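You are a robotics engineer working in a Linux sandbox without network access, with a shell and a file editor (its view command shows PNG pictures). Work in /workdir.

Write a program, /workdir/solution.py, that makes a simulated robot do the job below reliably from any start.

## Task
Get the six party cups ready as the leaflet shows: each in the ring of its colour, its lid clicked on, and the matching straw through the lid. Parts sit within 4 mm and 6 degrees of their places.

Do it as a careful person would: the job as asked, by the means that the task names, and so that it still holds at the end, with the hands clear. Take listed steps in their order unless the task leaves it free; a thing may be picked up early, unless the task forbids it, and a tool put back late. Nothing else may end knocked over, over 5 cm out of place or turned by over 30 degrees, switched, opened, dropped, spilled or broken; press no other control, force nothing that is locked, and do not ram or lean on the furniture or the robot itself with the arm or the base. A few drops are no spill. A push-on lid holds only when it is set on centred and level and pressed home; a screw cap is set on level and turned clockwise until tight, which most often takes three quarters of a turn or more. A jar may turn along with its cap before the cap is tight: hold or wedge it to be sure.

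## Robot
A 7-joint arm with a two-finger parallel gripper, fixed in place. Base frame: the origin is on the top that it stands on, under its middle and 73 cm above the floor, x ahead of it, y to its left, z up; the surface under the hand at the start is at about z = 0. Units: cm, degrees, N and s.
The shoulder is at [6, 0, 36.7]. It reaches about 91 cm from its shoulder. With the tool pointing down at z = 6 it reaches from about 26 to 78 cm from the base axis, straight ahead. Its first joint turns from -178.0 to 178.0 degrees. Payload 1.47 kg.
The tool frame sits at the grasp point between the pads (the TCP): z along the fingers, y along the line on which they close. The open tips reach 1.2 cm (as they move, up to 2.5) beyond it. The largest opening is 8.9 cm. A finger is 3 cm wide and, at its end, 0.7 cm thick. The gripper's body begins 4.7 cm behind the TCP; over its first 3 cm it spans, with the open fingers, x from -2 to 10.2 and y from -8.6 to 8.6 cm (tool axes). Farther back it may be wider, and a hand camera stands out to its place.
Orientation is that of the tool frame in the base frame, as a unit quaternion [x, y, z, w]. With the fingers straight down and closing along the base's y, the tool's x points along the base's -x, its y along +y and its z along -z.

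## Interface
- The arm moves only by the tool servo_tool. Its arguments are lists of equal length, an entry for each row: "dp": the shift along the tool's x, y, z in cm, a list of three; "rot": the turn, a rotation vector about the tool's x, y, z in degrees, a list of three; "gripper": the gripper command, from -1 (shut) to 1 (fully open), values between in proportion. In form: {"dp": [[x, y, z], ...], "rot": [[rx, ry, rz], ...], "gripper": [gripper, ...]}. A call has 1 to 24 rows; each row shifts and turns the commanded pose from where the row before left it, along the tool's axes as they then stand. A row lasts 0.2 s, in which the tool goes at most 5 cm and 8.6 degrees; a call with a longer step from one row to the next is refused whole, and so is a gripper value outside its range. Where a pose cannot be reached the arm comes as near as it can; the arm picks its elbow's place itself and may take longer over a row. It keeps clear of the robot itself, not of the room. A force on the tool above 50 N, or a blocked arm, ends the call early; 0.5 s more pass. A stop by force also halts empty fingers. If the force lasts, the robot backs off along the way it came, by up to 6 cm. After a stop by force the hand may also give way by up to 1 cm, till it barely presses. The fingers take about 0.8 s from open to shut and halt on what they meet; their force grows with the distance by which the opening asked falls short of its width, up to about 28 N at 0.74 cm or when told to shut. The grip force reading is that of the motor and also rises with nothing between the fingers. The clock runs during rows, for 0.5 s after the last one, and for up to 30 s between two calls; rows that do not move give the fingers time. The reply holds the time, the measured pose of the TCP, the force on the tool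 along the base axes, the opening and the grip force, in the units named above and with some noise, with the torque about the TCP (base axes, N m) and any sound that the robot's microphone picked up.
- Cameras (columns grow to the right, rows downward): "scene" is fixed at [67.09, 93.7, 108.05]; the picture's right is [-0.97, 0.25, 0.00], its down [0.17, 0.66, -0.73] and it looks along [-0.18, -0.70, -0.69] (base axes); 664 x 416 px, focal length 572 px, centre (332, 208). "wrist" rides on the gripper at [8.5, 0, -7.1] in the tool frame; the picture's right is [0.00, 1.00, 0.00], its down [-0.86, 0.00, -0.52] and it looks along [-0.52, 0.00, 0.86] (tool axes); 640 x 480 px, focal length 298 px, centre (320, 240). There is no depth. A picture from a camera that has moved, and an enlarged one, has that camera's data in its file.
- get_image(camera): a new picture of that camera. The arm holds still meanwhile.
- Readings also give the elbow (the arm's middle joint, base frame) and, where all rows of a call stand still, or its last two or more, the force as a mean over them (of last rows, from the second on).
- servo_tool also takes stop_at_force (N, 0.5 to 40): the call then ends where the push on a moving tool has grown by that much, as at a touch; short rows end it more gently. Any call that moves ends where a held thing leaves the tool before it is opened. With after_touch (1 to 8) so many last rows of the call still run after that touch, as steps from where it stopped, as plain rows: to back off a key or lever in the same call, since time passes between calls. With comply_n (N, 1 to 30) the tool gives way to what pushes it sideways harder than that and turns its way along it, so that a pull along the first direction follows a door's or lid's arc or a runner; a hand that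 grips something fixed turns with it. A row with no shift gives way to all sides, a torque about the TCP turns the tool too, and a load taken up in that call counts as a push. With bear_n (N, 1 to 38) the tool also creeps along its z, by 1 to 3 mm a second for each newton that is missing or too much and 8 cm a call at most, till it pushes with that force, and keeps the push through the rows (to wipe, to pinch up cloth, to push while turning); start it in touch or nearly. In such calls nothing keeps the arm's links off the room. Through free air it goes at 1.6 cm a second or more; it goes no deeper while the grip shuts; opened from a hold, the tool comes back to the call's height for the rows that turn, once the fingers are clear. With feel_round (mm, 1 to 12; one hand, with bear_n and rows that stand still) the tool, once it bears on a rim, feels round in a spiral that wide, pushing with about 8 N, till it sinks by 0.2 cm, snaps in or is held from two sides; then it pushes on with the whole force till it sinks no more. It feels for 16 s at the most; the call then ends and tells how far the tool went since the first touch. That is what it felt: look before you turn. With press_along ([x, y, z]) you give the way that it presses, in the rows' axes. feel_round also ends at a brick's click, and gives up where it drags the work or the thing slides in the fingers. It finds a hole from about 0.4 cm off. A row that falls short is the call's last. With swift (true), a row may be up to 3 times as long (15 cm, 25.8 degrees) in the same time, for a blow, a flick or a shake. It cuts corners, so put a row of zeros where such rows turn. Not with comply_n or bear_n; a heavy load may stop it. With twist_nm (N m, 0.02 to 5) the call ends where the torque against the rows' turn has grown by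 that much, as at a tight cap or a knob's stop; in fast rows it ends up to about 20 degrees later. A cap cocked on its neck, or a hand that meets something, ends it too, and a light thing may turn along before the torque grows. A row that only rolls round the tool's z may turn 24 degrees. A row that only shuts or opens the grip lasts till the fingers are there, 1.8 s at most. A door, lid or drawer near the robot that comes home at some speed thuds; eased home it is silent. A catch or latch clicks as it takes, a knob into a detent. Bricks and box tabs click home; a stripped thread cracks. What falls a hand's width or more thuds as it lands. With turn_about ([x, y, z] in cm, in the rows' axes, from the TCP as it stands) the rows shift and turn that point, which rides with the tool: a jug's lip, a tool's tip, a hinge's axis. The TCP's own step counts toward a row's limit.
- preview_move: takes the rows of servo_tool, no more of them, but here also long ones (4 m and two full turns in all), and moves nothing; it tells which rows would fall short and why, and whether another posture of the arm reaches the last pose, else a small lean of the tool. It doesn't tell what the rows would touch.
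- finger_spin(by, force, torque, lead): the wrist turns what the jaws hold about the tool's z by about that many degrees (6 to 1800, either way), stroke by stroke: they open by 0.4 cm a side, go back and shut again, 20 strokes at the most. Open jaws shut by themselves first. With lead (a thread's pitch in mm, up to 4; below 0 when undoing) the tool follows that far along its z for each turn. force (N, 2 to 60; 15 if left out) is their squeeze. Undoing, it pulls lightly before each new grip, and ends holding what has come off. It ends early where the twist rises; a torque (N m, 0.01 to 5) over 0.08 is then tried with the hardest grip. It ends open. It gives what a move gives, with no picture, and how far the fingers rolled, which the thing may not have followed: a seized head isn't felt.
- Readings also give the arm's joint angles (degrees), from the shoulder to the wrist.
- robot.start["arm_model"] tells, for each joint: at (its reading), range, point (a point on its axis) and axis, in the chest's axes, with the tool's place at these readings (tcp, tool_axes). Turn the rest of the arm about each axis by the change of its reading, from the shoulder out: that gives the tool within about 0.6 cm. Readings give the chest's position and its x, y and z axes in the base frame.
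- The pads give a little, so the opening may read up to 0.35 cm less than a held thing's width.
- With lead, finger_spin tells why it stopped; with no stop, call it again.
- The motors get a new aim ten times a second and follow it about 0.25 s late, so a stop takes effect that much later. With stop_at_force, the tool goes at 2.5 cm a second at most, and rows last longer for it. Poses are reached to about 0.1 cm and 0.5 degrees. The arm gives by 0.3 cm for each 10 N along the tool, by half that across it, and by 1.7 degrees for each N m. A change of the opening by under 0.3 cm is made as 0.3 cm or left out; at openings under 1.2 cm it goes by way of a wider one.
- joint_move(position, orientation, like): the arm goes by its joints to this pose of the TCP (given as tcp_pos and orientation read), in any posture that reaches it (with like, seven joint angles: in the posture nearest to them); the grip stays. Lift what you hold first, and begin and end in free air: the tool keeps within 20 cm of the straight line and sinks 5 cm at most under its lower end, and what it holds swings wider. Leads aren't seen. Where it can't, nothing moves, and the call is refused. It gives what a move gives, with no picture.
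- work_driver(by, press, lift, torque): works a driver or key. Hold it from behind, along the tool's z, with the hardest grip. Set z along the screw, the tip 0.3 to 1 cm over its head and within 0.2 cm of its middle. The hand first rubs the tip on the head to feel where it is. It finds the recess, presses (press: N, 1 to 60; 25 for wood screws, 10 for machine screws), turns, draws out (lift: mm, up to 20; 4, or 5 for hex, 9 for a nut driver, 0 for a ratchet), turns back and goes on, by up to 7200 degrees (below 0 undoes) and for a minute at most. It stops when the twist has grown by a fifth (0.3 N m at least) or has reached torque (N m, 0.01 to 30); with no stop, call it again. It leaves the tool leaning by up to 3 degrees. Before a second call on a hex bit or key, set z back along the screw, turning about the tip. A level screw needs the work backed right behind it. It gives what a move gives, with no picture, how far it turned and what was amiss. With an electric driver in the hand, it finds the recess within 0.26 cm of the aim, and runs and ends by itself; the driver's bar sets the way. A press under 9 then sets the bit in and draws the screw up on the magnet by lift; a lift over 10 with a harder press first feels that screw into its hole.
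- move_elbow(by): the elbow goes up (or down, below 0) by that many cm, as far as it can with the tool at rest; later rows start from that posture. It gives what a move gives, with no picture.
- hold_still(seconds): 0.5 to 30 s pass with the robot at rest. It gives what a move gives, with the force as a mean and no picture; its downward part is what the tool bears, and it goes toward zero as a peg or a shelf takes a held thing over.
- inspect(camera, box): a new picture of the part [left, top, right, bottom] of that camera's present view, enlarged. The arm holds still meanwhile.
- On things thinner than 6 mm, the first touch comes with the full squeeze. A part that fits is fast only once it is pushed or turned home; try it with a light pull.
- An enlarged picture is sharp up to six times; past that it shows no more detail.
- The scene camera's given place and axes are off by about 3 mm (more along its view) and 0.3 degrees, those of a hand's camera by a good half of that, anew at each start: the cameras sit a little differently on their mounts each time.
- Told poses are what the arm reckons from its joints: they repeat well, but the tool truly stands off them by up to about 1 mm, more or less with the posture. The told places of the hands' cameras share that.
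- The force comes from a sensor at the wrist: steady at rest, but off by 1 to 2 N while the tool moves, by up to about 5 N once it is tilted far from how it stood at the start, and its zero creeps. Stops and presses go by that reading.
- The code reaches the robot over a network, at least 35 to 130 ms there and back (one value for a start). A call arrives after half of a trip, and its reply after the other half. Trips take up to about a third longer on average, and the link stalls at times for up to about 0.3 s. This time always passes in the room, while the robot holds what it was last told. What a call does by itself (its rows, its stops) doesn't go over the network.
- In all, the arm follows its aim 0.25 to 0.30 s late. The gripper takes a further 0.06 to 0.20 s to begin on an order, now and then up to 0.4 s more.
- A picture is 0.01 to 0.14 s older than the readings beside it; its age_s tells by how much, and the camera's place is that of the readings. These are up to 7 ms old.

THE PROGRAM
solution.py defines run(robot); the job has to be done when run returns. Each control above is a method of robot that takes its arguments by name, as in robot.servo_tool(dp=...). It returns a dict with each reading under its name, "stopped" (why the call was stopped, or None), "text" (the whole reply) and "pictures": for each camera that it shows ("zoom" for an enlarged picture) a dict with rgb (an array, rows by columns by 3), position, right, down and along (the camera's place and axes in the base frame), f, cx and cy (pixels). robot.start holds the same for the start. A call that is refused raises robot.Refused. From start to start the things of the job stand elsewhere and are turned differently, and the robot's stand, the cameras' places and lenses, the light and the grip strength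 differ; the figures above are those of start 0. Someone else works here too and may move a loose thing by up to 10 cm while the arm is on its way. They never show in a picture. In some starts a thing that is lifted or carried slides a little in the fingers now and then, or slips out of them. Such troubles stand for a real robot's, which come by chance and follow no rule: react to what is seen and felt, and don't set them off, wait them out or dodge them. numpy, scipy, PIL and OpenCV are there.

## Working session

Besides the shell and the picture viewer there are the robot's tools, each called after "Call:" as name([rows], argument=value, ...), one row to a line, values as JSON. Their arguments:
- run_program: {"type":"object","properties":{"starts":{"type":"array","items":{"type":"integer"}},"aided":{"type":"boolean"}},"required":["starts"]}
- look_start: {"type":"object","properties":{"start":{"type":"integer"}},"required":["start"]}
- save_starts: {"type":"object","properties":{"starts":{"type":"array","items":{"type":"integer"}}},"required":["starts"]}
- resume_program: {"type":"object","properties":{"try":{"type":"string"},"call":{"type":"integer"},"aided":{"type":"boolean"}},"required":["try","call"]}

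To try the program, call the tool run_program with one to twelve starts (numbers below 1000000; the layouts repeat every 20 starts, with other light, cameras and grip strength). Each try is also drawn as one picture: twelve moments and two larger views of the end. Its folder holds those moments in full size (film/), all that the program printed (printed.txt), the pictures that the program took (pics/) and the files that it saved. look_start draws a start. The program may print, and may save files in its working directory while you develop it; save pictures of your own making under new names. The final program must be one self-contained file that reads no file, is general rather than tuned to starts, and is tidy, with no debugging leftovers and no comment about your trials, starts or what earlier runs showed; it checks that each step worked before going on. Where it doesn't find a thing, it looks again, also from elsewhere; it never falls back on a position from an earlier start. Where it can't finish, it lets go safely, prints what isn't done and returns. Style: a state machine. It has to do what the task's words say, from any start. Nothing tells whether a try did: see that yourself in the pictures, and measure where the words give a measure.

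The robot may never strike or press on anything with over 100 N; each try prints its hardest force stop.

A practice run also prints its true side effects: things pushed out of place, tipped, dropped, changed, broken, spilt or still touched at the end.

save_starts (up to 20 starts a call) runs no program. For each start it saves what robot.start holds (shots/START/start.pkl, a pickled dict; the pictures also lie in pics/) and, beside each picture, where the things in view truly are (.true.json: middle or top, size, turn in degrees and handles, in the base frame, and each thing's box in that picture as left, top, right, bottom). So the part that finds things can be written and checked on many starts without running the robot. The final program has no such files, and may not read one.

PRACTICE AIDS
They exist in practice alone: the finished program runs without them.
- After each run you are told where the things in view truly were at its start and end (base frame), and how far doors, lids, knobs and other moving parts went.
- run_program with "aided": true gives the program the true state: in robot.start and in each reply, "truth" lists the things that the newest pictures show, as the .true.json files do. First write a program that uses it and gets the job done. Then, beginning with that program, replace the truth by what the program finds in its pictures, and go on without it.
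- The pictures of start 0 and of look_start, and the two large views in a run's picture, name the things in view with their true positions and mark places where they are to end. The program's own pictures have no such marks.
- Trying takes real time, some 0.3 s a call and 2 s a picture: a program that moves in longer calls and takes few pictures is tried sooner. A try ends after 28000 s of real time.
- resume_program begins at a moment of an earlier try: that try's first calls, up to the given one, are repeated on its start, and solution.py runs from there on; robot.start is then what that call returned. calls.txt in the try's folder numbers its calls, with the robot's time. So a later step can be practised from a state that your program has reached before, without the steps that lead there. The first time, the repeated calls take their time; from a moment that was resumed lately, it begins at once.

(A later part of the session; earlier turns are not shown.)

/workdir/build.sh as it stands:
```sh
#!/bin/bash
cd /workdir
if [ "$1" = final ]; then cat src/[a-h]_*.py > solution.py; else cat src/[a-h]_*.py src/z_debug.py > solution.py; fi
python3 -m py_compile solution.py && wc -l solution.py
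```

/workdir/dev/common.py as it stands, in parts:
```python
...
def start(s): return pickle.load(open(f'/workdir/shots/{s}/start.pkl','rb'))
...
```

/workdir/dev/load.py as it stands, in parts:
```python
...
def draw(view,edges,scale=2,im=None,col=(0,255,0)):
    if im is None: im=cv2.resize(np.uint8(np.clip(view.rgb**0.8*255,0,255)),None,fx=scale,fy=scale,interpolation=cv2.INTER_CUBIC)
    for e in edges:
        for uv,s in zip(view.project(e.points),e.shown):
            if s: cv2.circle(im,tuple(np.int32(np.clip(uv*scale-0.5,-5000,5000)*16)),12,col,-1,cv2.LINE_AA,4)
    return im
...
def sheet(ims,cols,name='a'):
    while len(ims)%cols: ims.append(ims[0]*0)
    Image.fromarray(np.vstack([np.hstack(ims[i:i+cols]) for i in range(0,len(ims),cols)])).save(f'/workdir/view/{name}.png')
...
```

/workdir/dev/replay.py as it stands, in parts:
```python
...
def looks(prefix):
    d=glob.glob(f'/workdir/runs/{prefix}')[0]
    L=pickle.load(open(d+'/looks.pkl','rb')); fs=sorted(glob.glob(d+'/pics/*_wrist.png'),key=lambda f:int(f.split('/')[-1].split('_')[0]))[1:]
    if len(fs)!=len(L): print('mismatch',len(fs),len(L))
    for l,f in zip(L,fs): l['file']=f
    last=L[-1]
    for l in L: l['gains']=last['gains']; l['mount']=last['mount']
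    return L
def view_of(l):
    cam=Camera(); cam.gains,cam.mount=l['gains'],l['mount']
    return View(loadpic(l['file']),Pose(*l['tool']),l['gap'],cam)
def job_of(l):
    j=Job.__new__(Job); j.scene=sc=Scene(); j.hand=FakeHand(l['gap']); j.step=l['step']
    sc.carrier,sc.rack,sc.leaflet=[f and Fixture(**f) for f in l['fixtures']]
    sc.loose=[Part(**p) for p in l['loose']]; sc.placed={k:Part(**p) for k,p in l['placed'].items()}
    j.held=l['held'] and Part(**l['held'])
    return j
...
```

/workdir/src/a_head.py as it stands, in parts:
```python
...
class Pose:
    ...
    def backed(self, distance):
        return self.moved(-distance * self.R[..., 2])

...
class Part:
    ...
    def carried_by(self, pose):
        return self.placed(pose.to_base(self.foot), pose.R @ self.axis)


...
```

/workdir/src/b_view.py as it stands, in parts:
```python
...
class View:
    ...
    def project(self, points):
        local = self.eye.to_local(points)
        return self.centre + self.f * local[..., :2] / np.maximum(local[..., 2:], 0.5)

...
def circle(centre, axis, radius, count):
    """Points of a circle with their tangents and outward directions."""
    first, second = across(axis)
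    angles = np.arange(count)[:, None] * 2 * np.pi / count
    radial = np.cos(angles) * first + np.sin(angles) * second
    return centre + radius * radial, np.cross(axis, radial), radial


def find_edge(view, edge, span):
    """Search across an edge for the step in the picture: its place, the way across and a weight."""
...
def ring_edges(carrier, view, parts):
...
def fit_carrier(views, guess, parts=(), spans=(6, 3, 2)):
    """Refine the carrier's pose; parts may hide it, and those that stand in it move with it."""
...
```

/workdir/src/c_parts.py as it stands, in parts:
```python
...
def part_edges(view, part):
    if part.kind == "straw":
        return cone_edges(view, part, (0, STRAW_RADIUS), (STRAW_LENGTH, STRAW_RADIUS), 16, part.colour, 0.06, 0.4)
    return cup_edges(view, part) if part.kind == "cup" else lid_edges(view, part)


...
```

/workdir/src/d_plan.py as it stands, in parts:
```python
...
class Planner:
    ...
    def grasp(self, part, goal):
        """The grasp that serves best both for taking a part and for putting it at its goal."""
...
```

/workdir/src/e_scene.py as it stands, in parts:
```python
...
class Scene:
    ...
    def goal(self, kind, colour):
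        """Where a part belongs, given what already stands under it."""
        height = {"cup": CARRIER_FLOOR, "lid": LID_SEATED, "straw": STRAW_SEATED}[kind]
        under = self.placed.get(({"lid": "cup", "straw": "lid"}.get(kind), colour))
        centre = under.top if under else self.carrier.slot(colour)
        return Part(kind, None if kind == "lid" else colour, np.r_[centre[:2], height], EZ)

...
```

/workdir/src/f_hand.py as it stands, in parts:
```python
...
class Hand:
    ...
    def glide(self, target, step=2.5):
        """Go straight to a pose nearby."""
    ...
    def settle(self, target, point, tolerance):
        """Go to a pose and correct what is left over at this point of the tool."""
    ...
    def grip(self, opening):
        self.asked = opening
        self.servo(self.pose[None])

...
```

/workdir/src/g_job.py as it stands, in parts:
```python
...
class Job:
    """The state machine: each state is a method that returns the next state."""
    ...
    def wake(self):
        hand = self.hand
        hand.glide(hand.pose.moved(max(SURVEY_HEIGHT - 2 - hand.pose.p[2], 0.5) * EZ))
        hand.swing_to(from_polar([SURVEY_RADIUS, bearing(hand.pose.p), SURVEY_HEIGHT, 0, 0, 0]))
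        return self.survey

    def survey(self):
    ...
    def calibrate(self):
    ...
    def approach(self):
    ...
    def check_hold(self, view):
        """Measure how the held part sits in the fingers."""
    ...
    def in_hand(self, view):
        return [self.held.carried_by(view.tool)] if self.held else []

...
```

```bash
cd /workdir/runs && tail -13 013_start7/trace.txt | cut -c1-200; echo; tail -22 013_start14/trace.txt | cut -c1-170; echo; grep -B3 -A8 "fit_lid ('lid', 'red" 013_start2/trace.txt | cut -c1-130; grep -A16 "fit_lid ('lid', 'red" 013_start2/trace.txt | tail -8| cut -c1-130; tail -5 013_start2/trace.txt | cut -c1-170
```

```text
== choose ('lid', 'green') cpu 39
== approach ('straw', 'yellow') cpu 39
   #362 servo n12 t530 p[ 40.47 -20.57  22.28] F[-0.3  0.   0.1] g2.55/0.1 q[ -7  -4 -24 140  -2  44 -52] 
   #363 picture
   locate yellow straw [ 40.48 -20.74   0.6 ] tilt 0.2 s0.49 err [ 0.17 -0.11  0.  ] true tilt 0
   grasp lean 0 yaw 22 cost 0.60
== take ('straw', 'yellow') cpu 40
   #364 servo n4 t532 p[ 40.44 -20.63  19.25] F[-0.2 -0.4  0.3] g2.55/0.2 q[ -7   0 -24 142  -1  38 -53] 
   #365 servo n11 t535 p[ 40.45 -20.62  14.75] F[-0.1 -0.5  0.2] g2.55/0.1 q[ -7   7 -23 143   5  30 -57] 
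   #366 servo n2 t536 p[ 40.53 -20.65  14.9 ] F[-0.3 -0.5  0.2] g2.55/0.0 q[ -7   7 -23 143   6  30 -58] 
   #367 servo n2 t538 p[ 40.53 -20.65  14.88] F[-0.4 -0.4  0.2] g0.35/17.3 q[ -7   7 -23 143   6  30 -58] 
== recover ('straw', 'yellow') the fingers missed the yellow straw cpu 40
   #368 picture

   grasp lean 20 yaw 13 cost 0.40
== take ('cup', 'red') cpu 23
   #91 servo n4 t146 p[78.98 12.14 12.15] F[ 0.  -0.1  0.2] g7.32/0.1 q[ 4 53  6 84 -3 15 -4] 
   #92 servo n12 t149 p[81.26 12.72  8.32] F[-0.1 -0.1  0. ] g7.32/0.2 q[ 5 63  5 73 -3 16 -4] 
   #93 servo n2 t150 p[81.15 12.74  8.17] F[ 0.  -0.2  0.1] g7.32/0.1 q[ 5 63  5 73 -3 16 -4] 
   #94 servo n2 t152 p[81.18 12.67  8.38] F[ 0.2 -0.1  1.4] g5.60/8.4 q[ 6 62  5 74 -3 16 -4] 
   #95 servo n6 t153 p[80.08 12.35 15.62] F[ 0.3 -0.1 -0.4] g5.60/7.8 q[ 5 51  6 81 -3 20 -3] 
== carry ('cup', 'red') cpu 23
   #97 servo n17 t158 p[44.08 -1.55 21.01] F[ 0.1 -0.3 -0.1] g5.55/8.6 q[-16 -15  16 162  15  12 -11] 
   #98 picture
   check_hold red cup [-3.35 -0.4   7.22] tilt 154.9 s0.50 axis [ 24.13   3.08 -51.88] err [ 0.62 -0.29 -0.12] true tilt 15
   check_carrier [42.73  4.32] 165.4 s0.92
== line_up ('cup', 'red') cpu 24
   #99 servo n5 t160 p[49.64 -1.81 20.98] F[-0.2 -0.4 -0.4] g5.55/8.1 q[-33  -5  31 155  -9   4  10] 
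   #100 servo n5 t162 p[49.57 -1.79 15.63] F[-0.1 -0.1 -0.2] g5.55/8.1 q[-38  10  25 146 -80   2  68] 
   #101 picture
   check_hold red cup [-4.01 -0.29  6.93] tilt 149.8 s0.57 axis [ 28.72   2.1  -49.54] err [ 0.23 -0.34 -0.06] true tilt 9
   #102 servo n2 t163 p[49.57 -1.74 14.57] F[-0.1 -0.3 -0.1] g5.55/8.0 q[ -45   14   33  140 -123    5  110] 
== set_cup ('cup', 'red') cpu 24
   #103 servo n10 t165 p[49.65 -1.73 13.32] F[-0.3 -0.2 -0.3] g5.48/6.3 q[ -45   17   34  140 -126    7  112] stopped in row 5: the force on the tool changed by as much a
== recover ('cup', 'red') the cup does not go down into its ring cpu 24
   #104 picture

   #244 picture
   check_hold lid [0.11 0.06 3.56] tilt 177.6 s0.91 axis [ -2.39  -0.18 -57.25] err [16.27 -2.1   2.39] true tilt 0
   #245 servo n2 t359 p[ 37.9  -28.95  14.8 ] F[ 0.1 -0.4  0. ] g2.72/26.7 q[-38  12  -4 135   1  36  -1] 
== fit_lid ('lid', 'red') cpu 31
   #246 servo n2 t360 p[ 37.94 -28.99  14.6 ] F[ 0.2 -0.4  0.1] g2.72/26.8 q[-39  13  -4 135   2  35  -1] 
   #247 servo n2 t361 p[ 37.95 -28.99  14.61] F[ 0.  -0.3  0. ] g2.72/27.0 q[-39  13  -4 135   2  35  -1] 
   #248 servo n2 t362 p[ 37.95 -28.98  14.49] F[ 0.4 -0.2 -0.1] g2.72/27.1 q[-39  13  -4 135   2  35  -1] 
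   #249 servo n2 t364 p[ 37.97 -28.85  14.59] F[ 0.2 -0.5 -0.2] g2.72/27.0 q[-39  12  -3 135   2  35  -1] 
   #250 servo n4 t365 p[ 37.96 -28.86  14.59] F[ 0.3 -0.5 -0.1] g2.72/26.9 q[-39  12  -3 135   2  35  -1] 
   #251 servo n4 t366 p[ 38.01 -28.97  14.24] F[-1.2 -0.3  5.1] g2.72/26.9 q[-38  13  -4 135   1  34  -1] 
   #252 servo n4 t368 p[ 37.91 -28.87  14.53] F[ 0.1 -0.3 -0.1] g2.72/27.1 q[-39  13  -4 135   2  35  -1] 
   #253 picture
   check_hold lid [0.14 0.06 3.55] tilt 176.9 s0.88 axis [ -3.06  -0.52 -57.22] err [16.31 -2.05  1.04] true tilt 0
   #254 servo n2 t369 p[ 37.91 -29.04  14.53] F[ 0.  -0.3 -0.2] g2.72/27.2 q[-39  13  -4 134   2  36  -2] 
   #255 servo n4 t371 p[ 37.91 -29.03  14.53] F[ 0.1 -0.3 -0.2] g2.72/27.2 q[-39  13  -4 134   2  36  -2] 
   #256 servo n4 t372 p[ 37.89 -29.04  14.01] F[ 0.1 -0.4 -0.2] g2.72/26.7 q[-39  14  -4 134   2  35  -2] 
   #257 servo n4 t374 p[ 37.93 -29.03  13.93] F[ 0.2 -0.3 -0.1] g2.72/27.2 q[-39  14  -4 134   2  35  -2] 
   #258 servo n4 t375 p[ 37.93 -29.05  13.79] F[ 0.2 -0.3 -0.2] g2.72/27.0 q[-39  14  -4 134   2  35  -2] 
== press_lid ('lid', 'red') cpu 31
   #259 servo n4 t377 p[ 38.   -29.16  13.69] F[-0.6 -0.   4.2] g2.72/26.6 q[-39  14  -4 134   2  35  -2] 
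   #279 servo n10 t406 p[ 20.48 -16.32  18.72] F[-0.1 -0.3 -0.5] g2.81/26.8 q[-46 -30  -3 168  -2  52   0] 
   #280 picture
   check_hold lid [0.52 0.06 3.87] tilt 168.9 s0.85 axis [-10.98  -0.49 -56.24] err [-0.02  0.06  0.07] true tilt 1
== recover ('lid', 'purple') the carrier is not where it was cpu 32
   #281 picture
```

```bash
cd /workdir && cat > solution.py <<'EOF'
import numpy as np
def run(robot):
    def g(w, n=2):
        r = robot.servo_tool(dp=[[0,0,0]]*n, rot=[[0,0,0]]*n, gripper=[2*w/8.9-1]*n)
        return r
    for w in (0.8, 0.75, 0.7, 0.65, 0.6, 0.55, 0.5):
        out = []
        for frm in (2.6, 1.4):
            g(frm); r = g(w); r2 = g(w, 3)
            out += [frm, r['finger_gap'], r['gripper_force'], r2['finger_gap'], r2['gripper_force'], '|']
        print(w, *out)
    g(2.6)
EOF
grep -rn "gap\|0.64" runs/004_start0/printed.txt | tail -12 | cut -c1-200
cd dev && cat > t12.py <<'EOF'
from replay import *
ims=[]
l=[l for l in looks('013_start2') if l['n']==280][0]; j=job_of(l); v=view_of(l); j.check_hold(v)
parts=j.scene.parts()+j.in_hand(v); c=fit_carrier([v],j.scene.carrier,parts); print(c,j.scene.carrier)
im=draw(v,[],1.25)
for e in ring_edges(c,v,parts):
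    t,n,w,u=find_edge(v,e,2); uv=v.project(e.points); miss=np.abs(np.sum((uv-t)*n,1))
    for a,b,c2,m in zip(uv,w,u,miss):
        if c2: cv2.circle(im,tuple(np.int32(a*1.25)),2,(0,255,255) if b>0.5 and m<1.25 else (255,255,255) if m<1.25 and b>0.1 else (255,0,255),-1)
ims.append(im)
l=[l for l in looks('013_start14') if l['n']==98][0]; j=job_of(l); v=view_of(l); ims.append(draw(v,part_edges(v,j.held.carried_by(v.tool)),1.25))
sheet(ims,2)
EOF
python3 t12.py
```

```text
43:go  [ 42.43 -10.31  24.  ] err [-0.29  0.05 -1.51] [0.13 0.1  0.11] clock: 57.5 | tcp_pos: [42.14, -10.26, 22.49] | orientation: [0.991, -0.131, 0.004, 0.001] | wrist_force: [0.2, 0.0, -0.1] | torq
45:grip 2.5 clock: 58.8 | tcp_pos: [42.14, -10.27, 22.46] | orientation: [0.991, -0.131, 0.003, 0.0] | wrist_force: [0.1, -0.2, 0.0] | mean force: [0.05, -0.01, -0.19] | torque: [0.03, 0.0, -0.01] | f
46:go  [ 26.4 -34.2  24. ] err [0.08 0.07 0.1 ] [ 0.15 -0.07  0.27] clock: 61.8 | tcp_pos: [26.48, -34.13, 24.1] | orientation: [0.934, 0.356, -0.001, 0.001] | wrist_force: [0.0, 0.0, 0.4] | torque: [
47:go  [ 26.4 -34.2  15.6] err [-0.04  0.03 -0.05] [-0.11 -0.04 -0.21] clock: 63.5 | tcp_pos: [26.36, -34.17, 15.55] | orientation: [0.934, 0.358, -0.001, 0.0] | wrist_force: [0.2, 0.5, 0.2] | torque:
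48:grip 0.5 clock: 64.8 | tcp_pos: [26.39, -34.19, 15.59] | orientation: [0.933, 0.359, -0.001, 0.0] | wrist_force: [0.1, 0.0, 0.3] | mean force: [0.07, 0.04, 0.14] | torque: [-0.01, 0.01, -0.01] | fi
49:go  [ 26.4 -34.2  28.5] err [0.02 0.   0.  ] [ 0.11  0.04 -0.  ] clock: 66.8 | tcp_pos: [26.42, -34.2, 28.5] | orientation: [0.933, 0.359, -0.001, 0.001] | wrist_force: [0.2, 0.0, -0.6] | torque: [
51:go  [ 42.43 -10.31  28.5 ] err [ 0.  -0.2  0. ] [-0.2   0.26  0.06] clock: 69.9 | tcp_pos: [42.43, -10.51, 28.5] | orientation: [0.991, -0.131, 0.002, -0.002] | wrist_force: [0.3, -0.2, -0.2] | tor
52:go  [ 42.43 -10.31  26.8 ] err [0.   0.02 0.04] [ 0.05 -0.47  0.06] clock: 70.8 | tcp_pos: [42.43, -10.29, 26.84] | orientation: [0.991, -0.131, -0.004, 0.001] | wrist_force: [-0.1, -0.4, 0.2] | to
54:go  [ 42.43 -10.31  24.  ] err [-0.04  0.02  0.03] [0. 0. 0.] clock: 73.6 | tcp_pos: [42.39, -10.29, 24.03] | orientation: [0.991, -0.131, -0.004, 0.001] | wrist_force: [0.0, -0.6, 0.1] | torque: [
55:go  [ 42.43 -10.31  14.5 ] err [ 0.09 -0.01  2.24] [0. 0. 0.] clock: 77.7 | tcp_pos: [42.52, -10.32, 16.74] | orientation: [0.991, -0.131, -0.004, 0.001] | wrist_force: [0.0, -0.3, -0.2] | torque: 
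57:grip 2.5 clock: 79.1 | tcp_pos: [42.52, -10.32, 16.75] | orientation: [0.991, -0.131, -0.004, 0.001] | wrist_force: [-0.3, 0.0, 0.0] | mean force: [-0.21, -0.23, -0.02] | torque: [0.01, -0.05, -0.0
58:go  [ 42.43 -10.31  26.  ] err [-0.05  0.03  0.02] [ 0.02  0.11 -0.  ] clock: 80.4 | tcp_pos: [42.38, -10.28, 26.02] | orientation: [0.991, -0.131, -0.003, 0.001] | wrist_force: [-0.3, -0.4, 0.1] |
Fixture(centre=array([ 30.22, -23.69]), yaw=np.float64(172.32968951416612), score=0.46203044056892395) Fixture(centre=array([ 30.19, -23.69]), yaw=np.float64(172.35791645714656), score=0.7182184855143229)
```

Call:
resume_program(try="013_start7", call=366)

```text
start 7: the program ran to its end; ended at 595 s after 43 calls; force stops 0; side effects: pc straw yellow broken; picture: runs/014_start7/film.png
truly, at the start (base frame, cm): cup carrier middle [42.2, 1.2, 2.9], turned -29.0 degrees; party cup middle [48.8, 26.7, 4.6], turned -145.0 degrees; party straw middle [34.1, -26.8, 8.1], turned -135.0 degrees; party cup middle [82.1, 26.2, 4.9], turned -120.0 degrees; party straw middle [24.7, -36.1, 8.1], turned -135.0 degrees; party cup middle [68.5, 17.7, 4.9], turned 47.0 degrees; party straw middle [40.3, -20.6, 8.1], turned -135.0 degrees; party cup middle [71.6, 35.6, 4.9], turned -18.0 degrees; party straw middle [27.8, -33.0, 8.1], turned -135.0 degrees; party cup middle [59.0, 34.4, 4.9], turned -4.0 degrees; party straw middle [37.2, -23.7, 8.1], turned -135.0 degrees; party cup middle [55.9, 16.7, 4.9], turned -99.0 degrees; party straw middle [30.9, -29.9, 8.1], turned -135.0 degrees; cup lid middle [23.7, -6.1, 1.7], turned -135.0 degrees; cup lid middle [17.0, -12.7, 1.7], turned -135.0 degrees; cup lid middle [10.3, -19.4, 1.7], turned -135.0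 degrees
truly, at the end (base frame, cm): cup carrier middle [42.3, 1.2, 2.9], turned -29.0 degrees; party cup middle [37.0, 8.9, 6.5], turned -166.0 degrees; party straw middle [34.1, -26.8, 8.1], turned -135.0 degrees; party cup middle [44.3, 4.9, 6.5], turned 154.0 degrees; party straw middle [24.7, -36.1, 8.1], turned -135.0 degrees; party cup middle [51.4, 1.0, 6.5], turned 36.0 degrees; party straw middle [40.6, -20.5, 8.1], turned -135.0 degrees; party cup middle [32.9, 1.5, 6.5], turned 61.0 degrees; party straw middle [27.8, -33.0, 8.1], turned -135.0 degrees; party cup middle [40.2, -2.4, 6.5], turned -24.0 degrees; party straw middle [37.2, -23.7, 8.1], turned -135.0 degrees; party cup middle [47.3, -6.4, 6.5], turned -93.0 degrees; party straw middle [30.9, -29.9, 8.1], turned -135.0 degrees; cup lid middle [44.3, 4.9, 11.1], turned -73.0 degrees; cup lid middle [37.0, 8.9, 11.1], turned -91.0 degrees; cup lid middle [40.2, -2.4, 11.1], turned -79.0 degrees
0.8 2.6 0.75 0.7 0.75 0.4 | 1.4 0.75 0.8 0.75 0.7 |
0.75 2.6 0.72 0.9 0.72 1.6 | 1.4 0.85 0.1 0.85 0.1 |
0.7 2.6 0.72 1.5 0.72 1.3 | 1.4 0.72 1.4 0.72 2.1 |
0.65 2.6 0.68 2.4 0.68 2.6 | 1.4 0.4 16.3 0.35 16.3 |
0.6 2.6 0.6 0.0 0.6 0.1 | 1.4 0.6 0.2 0.6 0.0 |
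0.55 2.6 0.6 0.0 0.6 0.1 | 1.4 0.6 0.1 0.6 0.0 |
0.5 2.6 0.45 3.8 0.45 3.3 | 1.4 0.45 4.3 0.45 3.9 |
```

View /workdir/view/a.png

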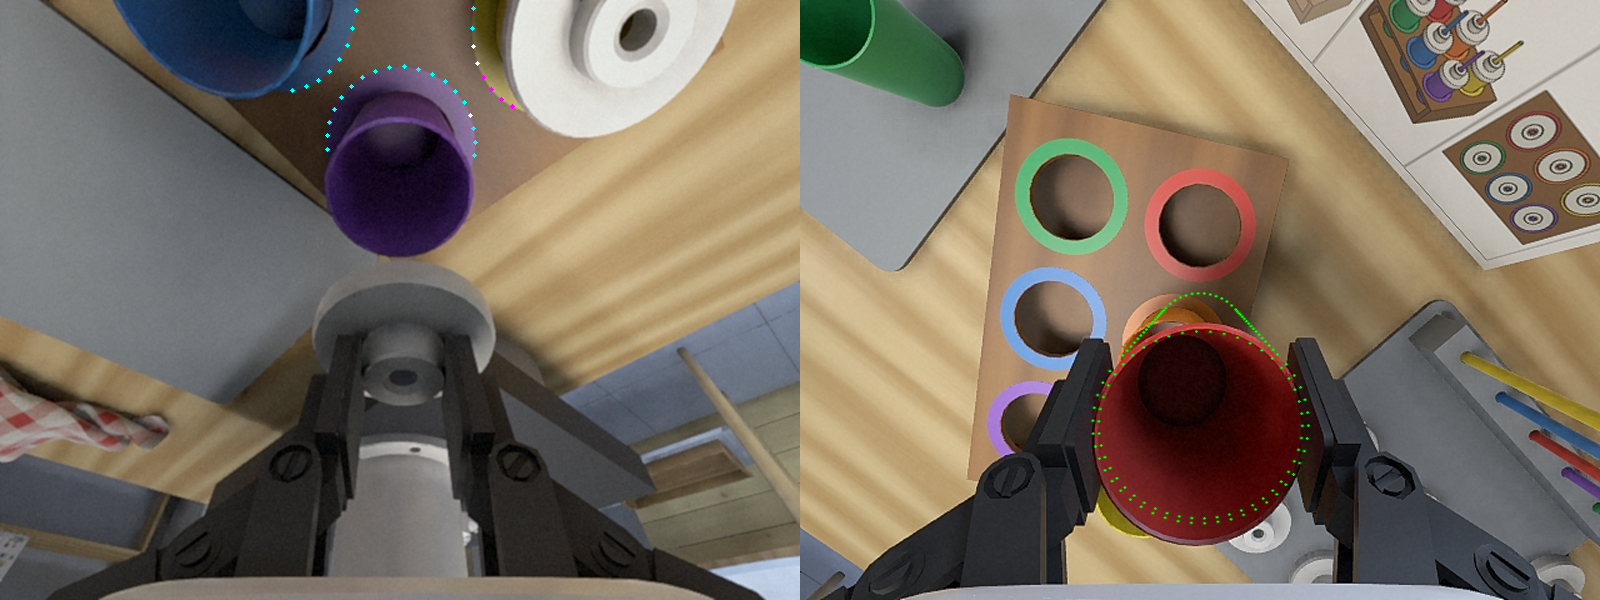

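```bash
cd /workdir && cat > solution.py <<'EOF'
import numpy as np
def run(robot):
    def g(w, n=1, dz=0):
        r = robot.servo_tool(dp=[[0,0,dz]]+[[0,0,0]]*(n-1), rot=[[0,0,0]]*n, gripper=[2*w/8.9-1]*n)
        return r
    g(2.6, 2, -4.5)
    for w in (0.7, 0.65, 0.5):
        for frm in (2.6, 1.4):
            out = []
            for k in range(6):
                g(frm); r = g(w); out.append('%.2f/%.1f' % (r['finger_gap'], r['gripper_force']))
            print('air', w, frm, *out)
    g(2.6); g(2.6, 2, 4.5)
    for w in (0.75, 0.72, 0.7, 0.67, 0.65, 0.6, 0.55, 0.5):
        for frm in (2.6, 1.4):
            out = []
            for k in range(7):
                g(frm); r = g(w); out.append('%.2f/%.1f' % (r['finger_gap'], r['gripper_force']))
                if r['gripper_force'] > 10: break
            print('straw', w, frm, *out)
            if r['gripper_force'] > 10: print(r['text'][-300:]); g(2.6); return
    g(2.6)
EOF
```

```text
(no output)
```

Call:
resume_program(try="013_start7", call=366)

```text
start 7: the program ran to its end; ended at 764 s after 192 calls; force stops 0; side effects: pc straw yellow broken; picture: runs/015_start7/film.png
truly, at the start (base frame, cm): cup carrier middle [42.2, 1.2, 2.9], turned -29.0 degrees; party cup middle [48.8, 26.7, 4.6], turned -145.0 degrees; party straw middle [34.1, -26.8, 8.1], turned -135.0 degrees; party cup middle [82.1, 26.2, 4.9], turned -120.0 degrees; party straw middle [24.7, -36.1, 8.1], turned -135.0 degrees; party cup middle [68.5, 17.7, 4.9], turned 47.0 degrees; party straw middle [40.3, -20.6, 8.1], turned -135.0 degrees; party cup middle [71.6, 35.6, 4.9], turned -18.0 degrees; party straw middle [27.8, -33.0, 8.1], turned -135.0 degrees; party cup middle [59.0, 34.4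, 4.9], turned -4.0 degrees; party straw middle [37.2, -23.7, 8.1], turned -135.0 degrees; party cup middle [55.9, 16.7, 4.9], turned -99.0 degrees; party straw middle [30.9, -29.9, 8.1], turned -135.0 degrees; cup lid middle [23.7, -6.1, 1.7], turned -135.0 degrees; cup lid middle [17.0, -12.7, 1.7], turned -135.0 degrees; cup lid middle [10.3, -19.4, 1.7], turned -135.0 degrees
truly, at the end (base frame, cm): cup carrier middle [42.3, 1.2, 2.9], turned -29.0 degrees; party cup middle [37.0, 8.9, 6.5], turned -166.0 degrees; party straw middle [34.1, -26.8, 8.1], turned -135.0 degrees; party cup middle [44.3, 4.9, 6.5], turned 154.0 degrees; party straw middle [24.7, -36.1, 8.1], turned -135.0 degrees; party cup middle [51.4, 1.0, 6.5], turned 36.0 degrees; party straw middle [40.3, -20.8, 8.1], turned -128.0 degrees; party cup middle [32.9, 1.5, 6.5], turned 61.0 degrees; party straw middle [27.8, -33.0, 8.1], turned -135.0 degrees; party cup middle [40.2, -2.4, 6.5], turned -24.0 degrees; party straw middle [37.2, -23.7, 8.1], turned -135.0 degrees; party cup middle [47.3, -6.4, 6.5], turned -93.0 degrees; party straw middle [30.9, -29.9, 8.1], turned -135.0 degrees; cup lid middle [44.3, 4.9, 11.1], turned -73.0 degrees; cup lid middle [37.0, 8.9, 11.1], turned -91.0 degrees; cup lid middle [40.2, -2.4, 11.1], turned -79.0 degrees
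air 0.7 2.6 0.72/0.1 0.65/0.0 0.72/0.1 0.65/0.0 0.68/0.0 0.75/0.0
air 0.7 1.4 0.75/0.1 0.72/0.1 0.68/0.0 0.75/0.0 0.72/0.1 0.68/0.1
air 0.65 2.6 0.55/0.1 0.68/0.2 0.60/0.1 0.60/0.0 0.60/0.1 0.65/0.1
air 0.65 1.4 0.65/0.1 0.72/0.0 0.65/0.1 0.72/0.1 0.60/0.0 0.65/0.0
air 0.5 2.6 0.45/0.1 0.53/0.0 0.45/0.0 0.53/0.0 0.45/0.2 0.47/0.0
air 0.5 1.4 0.40/0.2 0.40/0.1 0.40/0.0 0.40/0.1 0.45/0.0 0.45/0.0
straw 0.75 2.6 0.75/0.2 0.75/1.0 0.72/1.0 0.80/0.0 0.72/1.1 0.80/0.2 0.80/0.1
straw 0.75 1.4 0.80/0.0 0.80/0.2 0.80/0.0 0.85/0.0 0.72/0.7 0.80/0.1 0.85/0.1
straw 0.72 2.6 0.72/1.5 0.68/1.9 0.80/0.5 0.80/0.5 0.80/0.1 0.80/0.6 0.80/0.1
straw 0.72 1.4 0.75/0.6 0.80/0.0 0.75/0.8 0.75/0.7 0.75/0.4 0.75/0.5 0.75/0.7
straw 0.7 2.6 0.75/0.2 0.75/1.1 0.75/0.3 0.75/1.2 0.75/0.3 0.72/1.0 0.72/1.3
straw 0.7 1.4 0.80/0.0 0.80/0.0 0.75/0.1 0.75/0.2 0.75/0.5 0.75/0.8 0.75/0.7
straw 0.67 2.6 0.75/0.7 0.75/0.8 0.72/1.0 0.68/1.0 0.68/2.9 0.75/1.2 0.72/0.7
straw 0.67 1.4 0.68/1.4 0.68/2.4 0.75/1.0 0.75/1.0 0.75/0.9 0.72/1.1 0.68/1.7
straw 0.65 2.6 0.68/1.8 0.35/16.4
0.06, -0.1, -0.01]
finger_gap: 0.35
gripper_force: 16.4
joint angles: [-7.3, 7.3, -23.1, 143.0, 6.0, 30.2, -57.6]
elbow: [14.21, -3.09, 65.21]
joints allow a turn about the tool's z of: [270.0, -120.0]
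chest position: [-0.0, 0.0, 36.72]
chest axes: [[1.0, 0.0, 0.0], [0.0, 1.0, 0.0], [0.0, 0.0, 1.0]]
```

```bash
cd /workdir && cat > solution.py <<'EOF'
import numpy as np
from scipy.spatial.transform import Rotation
def run(robot):
    R = Rotation.from_quat(robot.start['orientation']).as_matrix()
    def g(w, d=None):
        dp = [[0,0,0]] if d is None else [(R.T @ np.array(d) / 3).tolist()] * 3 + [[0,0,0]]
        return robot.servo_tool(dp=dp, rot=[[0,0,0]]*len(dp), gripper=[2*w/8.9-1]*len(dp))
    g(2.6, (-0.2, 0.05, 0))
    for plan in ([0.72]*45 + [0.69]*40 + [0.66]*40 + [0.6]*9, [0.66]*25 + [0.63]*20 + [0.5]*5, [0.63]*20 + [0.5]*5, [0.6]*20+[0.5]*5, [0.5]*10):
        res = {}
        for w in plan:
            g(1.6); r = g(w); res.setdefault(w, []).append((r['gripper_force'], r['finger_gap']))
            if r['gripper_force'] > 10: break
        for w, v in res.items():
            v = sorted(v); f = np.array(v)[:, 0]
            print(w, 'n', len(v), 'quartiles', np.percentile(f, [0, 25, 50, 75]).round(1), 'top', v[-4:])
        print('--')
        g(2.6); g(2.6, (0, 0, 5)); g(2.6, (-3.11, -3.11, 0)); g(2.6, (0, 0, -5))
EOF
```

```text
(no output)
```

Call:
resume_program(try="013_start7", call=366)

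```text
start 7: the program ran to its end; ended at 803 s after 229 calls; force stops 0; side effects: pc straw red broken; pc straw yellow broken; pc straw blue broken; pc straw purple broken; picture: runs/016_start7/film.png
truly, at the start (base frame, cm): cup carrier middle [42.2, 1.2, 2.9], turned -29.0 degrees; party cup middle [48.8, 26.7, 4.6], turned -145.0 degrees; party straw middle [34.1, -26.8, 8.1], turned -135.0 degrees; party cup middle [82.1, 26.2, 4.9], turned -120.0 degrees; party straw middle [24.7, -36.1, 8.1], turned -135.0 degrees; party cup middle [68.5, 17.7, 4.9], turned 47.0 degrees; party straw middle [40.3, -20.6, 8.1], turned -135.0 degrees; party cup middle [71.6, 35.6, 4.9], turned -18.0 degrees; party straw middle [27.8, -33.0, 8.1], turned -135.0 degrees; party cup middle [59.0, 34.4, 4.9], turned -4.0 degrees; party straw middle [37.2, -23.7, 8.1], turned -135.0 degrees; party cup middle [55.9, 16.7, 4.9], turned -99.0 degrees; party straw middle [30.9, -29.9, 8.1], turned -135.0 degrees; cup lid middle [23.7, -6.1, 1.7], turned -135.0 degrees; cup lid middle [17.0, -12.7, 1.7], turned -135.0 degrees; cup lid middle [10.3, -19.4, 1.7], turned -135.0 degrees
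truly, at the end (base frame, cm): cup carrier middle [42.3, 1.2, 2.9], turned -29.0 degrees; party cup middle [37.0, 8.9, 6.5], turned -166.0 degrees; party straw middle [33.9, -26.3, 8.1], turned -136.0 degrees; party cup middle [44.3, 4.9, 6.5], turned 154.0 degrees; party straw middle [24.7, -36.1, 8.1], turned -135.0 degrees; party cup middle [51.4, 1.0, 6.5], turned 36.0 degrees; party straw middle [40.3, -20.7, 8.1], turned -127.0 degrees; party cup middle [32.9, 1.5, 6.5], turned 61.0 degrees; party straw middle [27.9, -33.1, 8.1], turned -134.0 degrees; party cup middle [40.2, -2.4, 6.5], turned -24.0 degrees; party straw middle [37.4, -24.2, 8.1], turned -136.0 degrees; party cup middle [47.3, -6.4, 6.5], turned -93.0 degrees; party straw middle [31.1, -30.3, 8.1], turned -135.0 degrees; cup lid middle [44.3, 4.9, 11.1], turned -73.0 degrees; cup lid middle [37.0, 8.9, 11.1], turned -91.0 degrees; cup lid middle [40.2, -2.4, 11.1], turned -79.0 degrees
0.72 n 45 quartiles [0.  0.1 0.4 0.6] top [(1.1, 0.75), (1.1, 0.8), (1.5, 0.72), (1.6, 0.72)]
0.69 n 40 quartiles [0.  0.4 0.6 0.9] top [(1.0, 0.75), (1.1, 0.75), (1.2, 0.75), (1.2, 0.75)]
0.66 n 1 quartiles [17.1 17.1 17.1 17.1] top [(17.1, 0.4)]
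--
0.66 n 2 quartiles [ 2.2  5.5  8.8 12.2] top [(2.2, 0.68), (15.5, 0.4)]
--
0.63 n 3 quartiles [2.  2.4 2.7 9.2] top [(2.0, 0.68), (2.7, 0.68), (15.8, 0.35)]
--
0.6 n 3 quartiles [1.9 2.6 3.3 9.8] top [(1.9, 0.68), (3.3, 0.68), (16.2, 0.35)]
--
0.5 n 10 quartiles [5.  5.1 5.2 5.4] top [(5.4, 0.6), (5.4, 0.6), (5.6, 0.6), (5.7, 0.6)]
--
```

```bash
cd /workdir && ./build.sh final >/dev/null && cat >> solution.py <<'EOF'

def run(robot):
    j = Job(robot); j.wake(); j.survey(); j.calibrate(); hand = j.hand
    def g(w): return robot.servo_tool(dp=[[0,0,0]], rot=[[0,0,0]], gripper=[2*w/8.9-1])
    for part, plan in zip([p for p in j.scene.loose if p.kind == 'straw'], ((0.72, 0.68), (0.57,), (0.54,), (0.51,), (0.48,), (0.45, 0.4))):
        j.part = part; j.goal = j.scene.goal('straw', part.colour)
        while j.approach() != j.take: pass
        pose = j.grasp.pose(part); hand.settle(pose.backed(4.5), np.zeros(3), 0.15); hand.settle(pose, np.zeros(3), 0.1)
        for w in plan:
            v = []
            for k in range(14):
                g(1.6 if k % 2 else 2.6); r = g(w); v.append((r['gripper_force'], r['finger_gap']))
                if r['gripper_force'] > 10: break
            print(part.colour, w, 'n', len(v), ' '.join('%.1f' % f for f, _ in v), 'gap', np.median([b for _, b in v]))
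            if r['gripper_force'] > 10: break
        hand.grip(2.6); hand.glide(pose.backed(7.5))
EOF
```

```text
(no output)
```

Call:
run_program(starts=[0,21,43], aided=true)

```text
start 0: the program ran to its end; ended at 288 s after 234 calls; force stops 0; side effects: pc straw red broken; pc straw orange broken; pc straw purple broken; picture: runs/017_start0/film.png
truly, at the start (base frame, cm): cup carrier middle [37.7, -2.4, 2.9], turned 148.0 degrees; party cup middle [50.6, 10.5, 4.9], turned -115.0 degrees; party straw middle [26.4, -34.2, 8.1], turned -138.0 degrees; party cup middle [52.1, 30.2, 4.6], turned 2.0 degrees; party straw middle [16.5, -43.0, 8.1], turned -138.0 degrees; party cup middle [73.8, 10.2, 4.9], turned 5.0 degrees; party straw middle [33.0, -28.4, 8.1], turned -138.0 degrees; party cup middle [42.8, 21.3, 4.6], turned -49.0 degrees; party straw middle [19.8, -40.1, 8.1], turned -138.0 degrees; party cup middle [73.0, 24.9, 4.6], turned 8.0 degrees; party straw middle [29.7, -31.3, 8.1], turned -138.0 degrees; party cup middle [67.5, 1.9, 4.9], turned 37.0 degrees; party straw middle [23.1, -37.2, 8.1], turned -138.0 degrees; cup lid middle [17.1, -13.0, 1.7], turned -138.0 degrees; cup lid middle [10.1, -19.3, 1.7], turned -138.0 degrees; cup lid middle [3.1, -25.5, 1.7], turned -138.0 degrees
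truly, at the end (base frame, cm): cup carrier middle [37.7, -2.4, 2.9], turned 148.0 degrees; party cup middle [50.6, 10.5, 4.9], turned -115.0 degrees; party straw middle [26.0, -33.9, 8.1], turned -139.0 degrees; party cup middle [52.1, 30.2, 4.6], turned 2.0 degrees; party straw middle [16.0, -42.8, 8.1], turned -142.0 degrees; party cup middle [73.8, 10.2, 4.9], turned 5.0 degrees; party straw middle [32.9, -28.4, 8.1], turned -135.0 degrees; party cup middle [42.8, 21.3, 4.6], turned -49.0 degrees; party straw middle [19.7, -40.0, 8.1], turned -143.0 degrees; party cup middle [73.0, 24.9, 4.6], turned 8.0 degrees; party straw middle [29.7, -31.4, 8.1], turned -143.0 degrees; party cup middle [67.5, 1.9, 4.9], turned 37.0 degrees; party straw middle [23.4, -37.4, 8.1], turned -138.0 degrees; cup lid middle [17.1, -13.0, 1.7], turned -138.0 degrees; cup lid middle [10.1, -19.3, 1.7], turned -138.0 degrees; cup lid middle [3.1, -25.5, 1.7], turned -138.0 degrees
yellow 0.72 n 14 1.2 0.1 0.7 0.0 0.4 0.6 0.2 0.1 1.3 0.2 0.4 0.4 1.1 0.6 gap 0.76
yellow 0.68 n 14 0.7 0.8 0.6 0.2 0.5 0.6 0.7 0.9 0.6 0.6 1.0 0.7 0.6 0.5 gap 0.76
orange 0.57 n 3 2.0 3.8 17.2 gap 0.64
red 0.54 n 1 16.1 gap 0.28
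purple 0.51 n 1 17.2 gap 0.28
blue 0.48 n 14 5.1 4.8 5.0 4.6 4.7 4.8 4.7 4.9 4.7 5.3 5.5 4.7 4.6 4.6 gap 0.56
green 0.45 n 14 4.8 4.9 5.0 5.0 5.0 4.7 5.0 5.2 4.6 4.7 4.9 5.0 5.0 4.9 gap 0.56
green 0.4 n 14 5.3 4.4 5.1 5.2 5.7 4.7 4.8 4.5 5.4 5.1 5.2 5.4 5.2 4.7 gap 0.56

start 21: the program ran to its end; ended at 265 s after 205 calls; force stops 0; side effects: pc straw red broken; pc straw orange broken; pc straw yellow broken; pc straw purple broken; picture: runs/017_start21/film.png
truly, at the start (base frame, cm): cup carrier middle [44.6, -4.6, 2.9], turned -131.0 degrees; party cup middle [72.8, 10.7, 4.9], turned 152.0 degrees; party straw middle [30.9, -31.3, 8.1], turned -135.0 degrees; party cup middle [69.4, 29.5, 4.9], turned -82.0 degrees; party straw middle [21.6, -40.7, 8.1], turned -135.0 degrees; party cup middle [51.3, 20.5, 4.9], turned 45.0 degrees; party straw middle [37.1, -25.1, 8.1], turned -135.0 degrees; party cup middle [63.6, 19.8, 4.9], turned 89.0 degrees; party straw middle [24.7, -37.6, 8.1], turned -135.0 degrees; party cup middle [65.2, 2.7, 4.9], turned 29.0 degrees; party straw middle [34.0, -28.2, 8.1], turned -135.0 degrees; party cup middle [55.5, 30.7, 4.9], turned -77.0 degrees; party straw middle [27.8, -34.4, 8.1], turned -135.0 degrees; cup lid middle [20.4, -10.7, 1.7], turned -135.0 degrees; cup lid middle [13.8, -17.3, 1.7], turned -135.0 degrees; cup lid middle [7.1, -24.0, 1.7], turned -135.0 degrees
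truly, at the end (base frame, cm): cup carrier middle [44.6, -4.6, 2.9], turned -131.0 degrees; party cup middle [72.8, 10.7, 4.9], turned 152.0 degrees; party straw middle [30.5, -31.1, 8.1], turned -135.0 degrees; party cup middle [69.4, 29.5, 4.9], turned -82.0 degrees; party straw middle [21.1, -40.6, 8.1], turned -136.0 degrees; party cup middle [51.3, 20.5, 4.9], turned 45.0 degrees; party straw middle [37.3, -25.6, 8.1], turned -133.0 degrees; party cup middle [63.6, 19.8, 4.9], turned 89.0 degrees; party straw middle [24.7, -37.5, 8.1], turned -127.0 degrees; party cup middle [65.2, 2.7, 4.9], turned 29.0 degrees; party straw middle [34.0, -28.2, 8.1], turned -135.0 degrees; party cup middle [55.5, 30.7, 4.9], turned -77.0 degrees; party straw middle [28.3, -34.7, 8.1], turned -135.0 degrees; cup lid middle [20.4, -10.7, 1.7], turned -135.0 degrees; cup lid middle [13.8, -17.3, 1.7], turned -135.0 degrees; cup lid middle [7.1, -24.0, 1.7], turned -135.0 degrees
yellow 0.72 n 14 1.1 1.5 0.3 0.7 0.1 0.2 0.0 0.0 0.1 0.0 0.0 0.1 0.0 0.0 gap 0.81
yellow 0.68 n 3 1.8 0.9 15.2 gap 0.68
orange 0.57 n 1 17.7 gap 0.35
red 0.54 n 1 17.8 gap 0.32
purple 0.51 n 1 18.4 gap 0.35
blue 0.48 n 14 5.3 5.0 5.2 5.7 5.3 5.6 5.1 5.5 5.4 5.7 5.3 5.7 5.4 5.6 gap 0.65
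green 0.45 n 14 5.2 4.8 5.5 5.8 5.4 5.6 5.0 4.7 5.4 5.4 5.5 5.6 5.1 5.4 gap 0.65
green 0.4 n 14 5.5 6.1 5.3 5.0 5.2 6.0 5.3 5.0 5.2 5.0 5.2 5.5 5.4 5.6 gap 0.59

start 43: the program ran to its end; ended at 229 s after 186 calls; force stops 0; side effects: pc straw red broken; pc straw orange broken; pc straw yellow broken; pc straw green broken; pc straw purple broken; picture: runs/017_start43/film.png
truly, at the start (base frame, cm): cup carrier middle [37.6, -4.3, 2.9], turned -140.0 degrees; party cup middle [70.7, 9.0, 4.9], turned 164.0 degrees; party straw middle [25.9, -34.7, 8.1], turned -138.0 degrees; party cup middle [60.5, 3.2, 4.9], turned -92.0 degrees; party straw middle [16.1, -43.5, 8.1], turned -138.0 degrees; party cup middle [53.6, 32.0, 4.6], turned -139.0 degrees; party straw middle [32.5, -28.9, 8.1], turned -138.0 degrees; party cup middle [79.5, 17.5, 4.7], turned -12.0 degrees; party straw middle [19.4, -40.6, 8.1], turned -138.0 degrees; party cup middle [71.6, 23.4, 4.9], turned 122.0 degrees; party straw middle [29.2, -31.8, 8.1], turned -138.0 degrees; party cup middle [60.5, 22.0, 4.9], turned -118.0 degrees; party straw middle [22.7, -37.7, 8.1], turned -138.0 degrees; cup lid middle [16.6, -13.5, 1.7], turned -138.0 degrees; cup lid middle [9.6, -19.8, 1.7], turned -138.0 degrees; cup lid middle [2.6, -26.1, 1.7], turned -138.0 degrees
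truly, at the end (base frame, cm): cup carrier middle [37.6, -4.3, 2.9], turned -140.0 degrees; party cup middle [70.7, 9.0, 4.9], turned 164.0 degrees; party straw middle [26.5, -35.0, 8.1], turned -137.0 degrees; party cup middle [60.5, 3.2, 4.9], turned -92.0 degrees; party straw middle [15.6, -43.3, 8.1], turned -142.0 degrees; party cup middle [53.6, 32.0, 4.6], turned -139.0 degrees; party straw middle [32.9, -29.2, 8.1], turned -137.0 degrees; party cup middle [79.5, 17.5, 4.7], turned -12.0 degrees; party straw middle [19.6, -41.4, 8.1], turned -142.0 degrees; party cup middle [71.6, 23.4, 4.9], turned 122.0 degrees; party straw middle [29.2, -31.8, 8.1], turned -142.0 degrees; party cup middle [60.5, 22.0, 4.9], turned -118.0 degrees; party straw middle [22.0, -37.0, 8.0], turned -137.0 degrees; cup lid middle [16.6, -13.5, 1.7], turned -138.0 degrees; cup lid middle [9.6, -19.8, 1.7], turned -138.0 degrees; cup lid middle [2.6, -26.1, 1.7], turned -138.0 degrees
yellow 0.72 n 14 0.6 0.6 0.2 0.0 0.2 1.3 0.8 0.7 0.7 0.3 0.4 0.5 0.0 0.1 gap 0.8
yellow 0.68 n 3 2.0 0.2 15.4 gap 0.68
orange 0.57 n 1 16.3 gap 0.25
red 0.54 n 1 17.2 gap 0.33
purple 0.51 n 1 18.4 gap 0.25
blue 0.48 n 14 4.6 4.4 4.7 4.6 4.7 4.6 4.2 5.2 5.1 4.9 4.7 5.3 4.4 4.8 gap 0.53
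green 0.45 n 14 5.2 5.6 4.7 4.7 5.2 4.6 4.5 4.7 4.5 4.9 5.1 5.0 4.3 5.2 gap 0.55
green 0.4 n 1 24.4 gap 0.25
```

```bash
cd /workdir && cat > solution.py <<'EOF'
import numpy as np
from scipy.spatial.transform import Rotation
def run(robot):
    R = Rotation.from_quat(robot.start['orientation']).as_matrix()
    def g(w, d=None, n=1, tool=False):
        dp = [[0,0,0]]*n if d is None else [((np.array(d) if tool else R.T @ np.array(d)) / 3).tolist()] * 3 + [[0,0,0]]
        return robot.servo_tool(dp=dp, rot=[[0,0,0]]*len(dp), gripper=[2*w/8.9-1]*len(dp))
    def nxt(): g(2.6); g(2.6, (0, 0, 5)); g(2.6, (-3.11, -3.11, 0)); g(2.6, (0, 0, -5))
    g(2.6, (-0.2, 0.05, 0)); used = 0
    for w, n, off, pry in ((0.49, 2, 0, 0), (0.49, 1, 0.3, 0), (0.49, 2, -0.3, 0), (0.49, 1, 0, 0.5), (0.72, 1, 0.3, 0), (0.72, 1, -0.45, 0), (0.72, 1, 0, 0.5), (0.72, 1, 0, -0.8)):
        out = []; g(2.6, (0, off, 0), tool=True); bad = False
        for k in range(7):
            g(2.6 if k % 2 else 1.6); rs = [g(w, n=n)]
            rs.append(g(w, (0, pry, 0), tool=True) if pry else g(w, (0, 0, 0.5)))
            rs.append(g(w, (0, -pry, 0), tool=True) if pry else g(w, (0, 0, -0.5)))
            out.append('/'.join('%.1f' % r['gripper_force'] for r in rs) + ('!' if any(r['stopped'] for r in rs) else ''))
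            bad = max(r['gripper_force'] for r in rs) > 10
            if bad: break
        print(w, 'rows', n, 'off', off, 'pry', pry, *out)
        g(2.6); g(2.6, (0, -off, 0), tool=True)
        if bad:
            used += 1
            if used == 6: return
            nxt()
EOF
```

```text
(no output)
```

Call:
resume_program(try="013_start7", call=366)

```text
start 7: the program ran to its end; ended at 830 s after 217 calls; force stops 0; side effects: pc straw yellow broken; pc straw blue broken; picture: runs/018_start7/film.png
truly, at the start (base frame, cm): cup carrier middle [42.2, 1.2, 2.9], turned -29.0 degrees; party cup middle [48.8, 26.7, 4.6], turned -145.0 degrees; party straw middle [34.1, -26.8, 8.1], turned -135.0 degrees; party cup middle [82.1, 26.2, 4.9], turned -120.0 degrees; party straw middle [24.7, -36.1, 8.1], turned -135.0 degrees; party cup middle [68.5, 17.7, 4.9], turned 47.0 degrees; party straw middle [40.3, -20.6, 8.1], turned -135.0 degrees; party cup middle [71.6, 35.6, 4.9], turned -18.0 degrees; party straw middle [27.8, -33.0, 8.1], turned -135.0 degrees; party cup middle [59.0, 34.4, 4.9], turned -4.0 degrees; party straw middle [37.2, -23.7, 8.1], turned -135.0 degrees; party cup middle [55.9, 16.7, 4.9], turned -99.0 degrees; party straw middle [30.9, -29.9, 8.1], turned -135.0 degrees; cup lid middle [23.7, -6.1, 1.7], turned -135.0 degrees; cup lid middle [17.0, -12.7, 1.7], turned -135.0 degrees; cup lid middle [10.3, -19.4, 1.7], turned -135.0 degrees
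truly, at the end (base frame, cm): cup carrier middle [42.3, 1.2, 2.9], turned -29.0 degrees; party cup middle [37.0, 8.9, 6.5], turned -166.0 degrees; party straw middle [34.0, -26.5, 8.1], turned -135.0 degrees; party cup middle [44.3, 4.9, 6.5], turned 154.0 degrees; party straw middle [24.7, -35.9, 8.1], turned -135.0 degrees; party cup middle [51.4, 1.0, 6.5], turned 36.0 degrees; party straw middle [39.8, -19.5, 8.0], turned -130.0 degrees; party cup middle [32.9, 1.5, 6.5], turned 61.0 degrees; party straw middle [27.8, -32.8, 8.1], turned -135.0 degrees; party cup middle [40.2, -2.4, 6.5], turned -24.0 degrees; party straw middle [37.2, -23.6, 8.1], turned -129.0 degrees; party cup middle [47.3, -6.4, 6.5], turned -93.0 degrees; party straw middle [30.9, -29.7, 8.1], turned -135.0 degrees; cup lid middle [44.3, 4.9, 11.1], turned -73.0 degrees; cup lid middle [37.0, 8.9, 11.1], turned -91.0 degrees; cup lid middle [40.2, -2.4, 11.1], turned -79.0 degrees
0.49 rows 2 off 0 pry 0 21.8/21.5/21.3
0.49 rows 1 off 0.3 pry 0 5.4/5.1/5.3 5.4/4.8/5.9 5.7/5.7/5.2 4.9/5.3/5.6 5.6/5.4/4.9 5.2/5.2/5.0 5.1/5.3/5.1
0.49 rows 2 off -0.3 pry 0 5.2/5.6/5.0 5.3/5.2/5.0 5.0/4.6/4.8 5.3/5.5/5.3 5.2/5.7/5.3 5.1/4.8/5.3 5.4/5.2/5.6
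0.49 rows 1 off 0 pry 0.5 4.8/5.8/5.2 4.9/5.5/4.4 5.3/5.0/5.3 5.1/4.7/5.2 5.2/5.5/4.9 5.0/6.0/4.9 5.3/5.0/5.1
0.72 rows 1 off 0.3 pry 0 0.0/0.1/0.0 0.1/0.2/0.0 0.2/0.0/0.1 0.0/0.0/0.0 0.0/0.1/0.0 0.0/0.1/0.1 0.7/1.1/0.6
0.72 rows 1 off -0.45 pry 0 0.7/1.0/0.1 0.4/1.0/1.5 0.8/0.5/0.9 1.0/0.1/0.4 1.8/1.1/1.6 0.5/0.0/0.4 0.1/0.1/0.4
0.72 rows 1 off 0 pry 0.5 0.2/0.5/0.1 0.0/0.5/0.1 0.1/0.5/0.0 0.1/0.0/0.0 0.1/0.7/0.0 0.9/1.0/1.5 1.2/1.6/1.1
0.72 rows 1 off 0 pry -0.8 0.0/1.2/0.0 0.5/2.1/0.9 0.1/12.7/12.5
```

```bash
cd /workdir && cat > solution.py <<'EOF'
import numpy as np
from scipy.spatial.transform import Rotation
def run(robot):
    R = Rotation.from_quat(robot.start['orientation']).as_matrix()
    def g(w, d=None, n=1, tool=False):
        dp = [[0,0,0]]*n if d is None else [((np.array(d) if tool else R.T @ np.array(d)) / 3).tolist()] * 3 + [[0,0,0]]
        return robot.servo_tool(dp=dp, rot=[[0,0,0]]*len(dp), gripper=[2*w/8.9-1]*len(dp))
    def nxt(): g(2.6); g(2.6, (0, 0, 5)); g(2.6, (-3.11, -3.11, 0)); g(2.6, (0, 0, -5))
    g(2.6, (-0.2, 0.05, 0)); used = 0
    for pre, n, most in (((1.6, 0.84), 2, 50), ((1.6, 0.84), 1, 50), ((1.6,), 2, 50), ((1.6,), 1, 50), ((2.6,), 2, 40), ((2.6,), 1, 40)):
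        out = []
        for k in range(most):
            for p in pre: g(p)
            r = g(0.48, n=n); out.append(r['gripper_force'])
            if out[-1] > 10: break
        print(pre, 'rows', n, 'orders', len(out), 'min/median', min(out), np.median(out), 'top', sorted(out)[-3:], r['finger_gap'])
        if out[-1] > 10: nxt()
    g(2.6)
EOF
```

```text
(no output)
```

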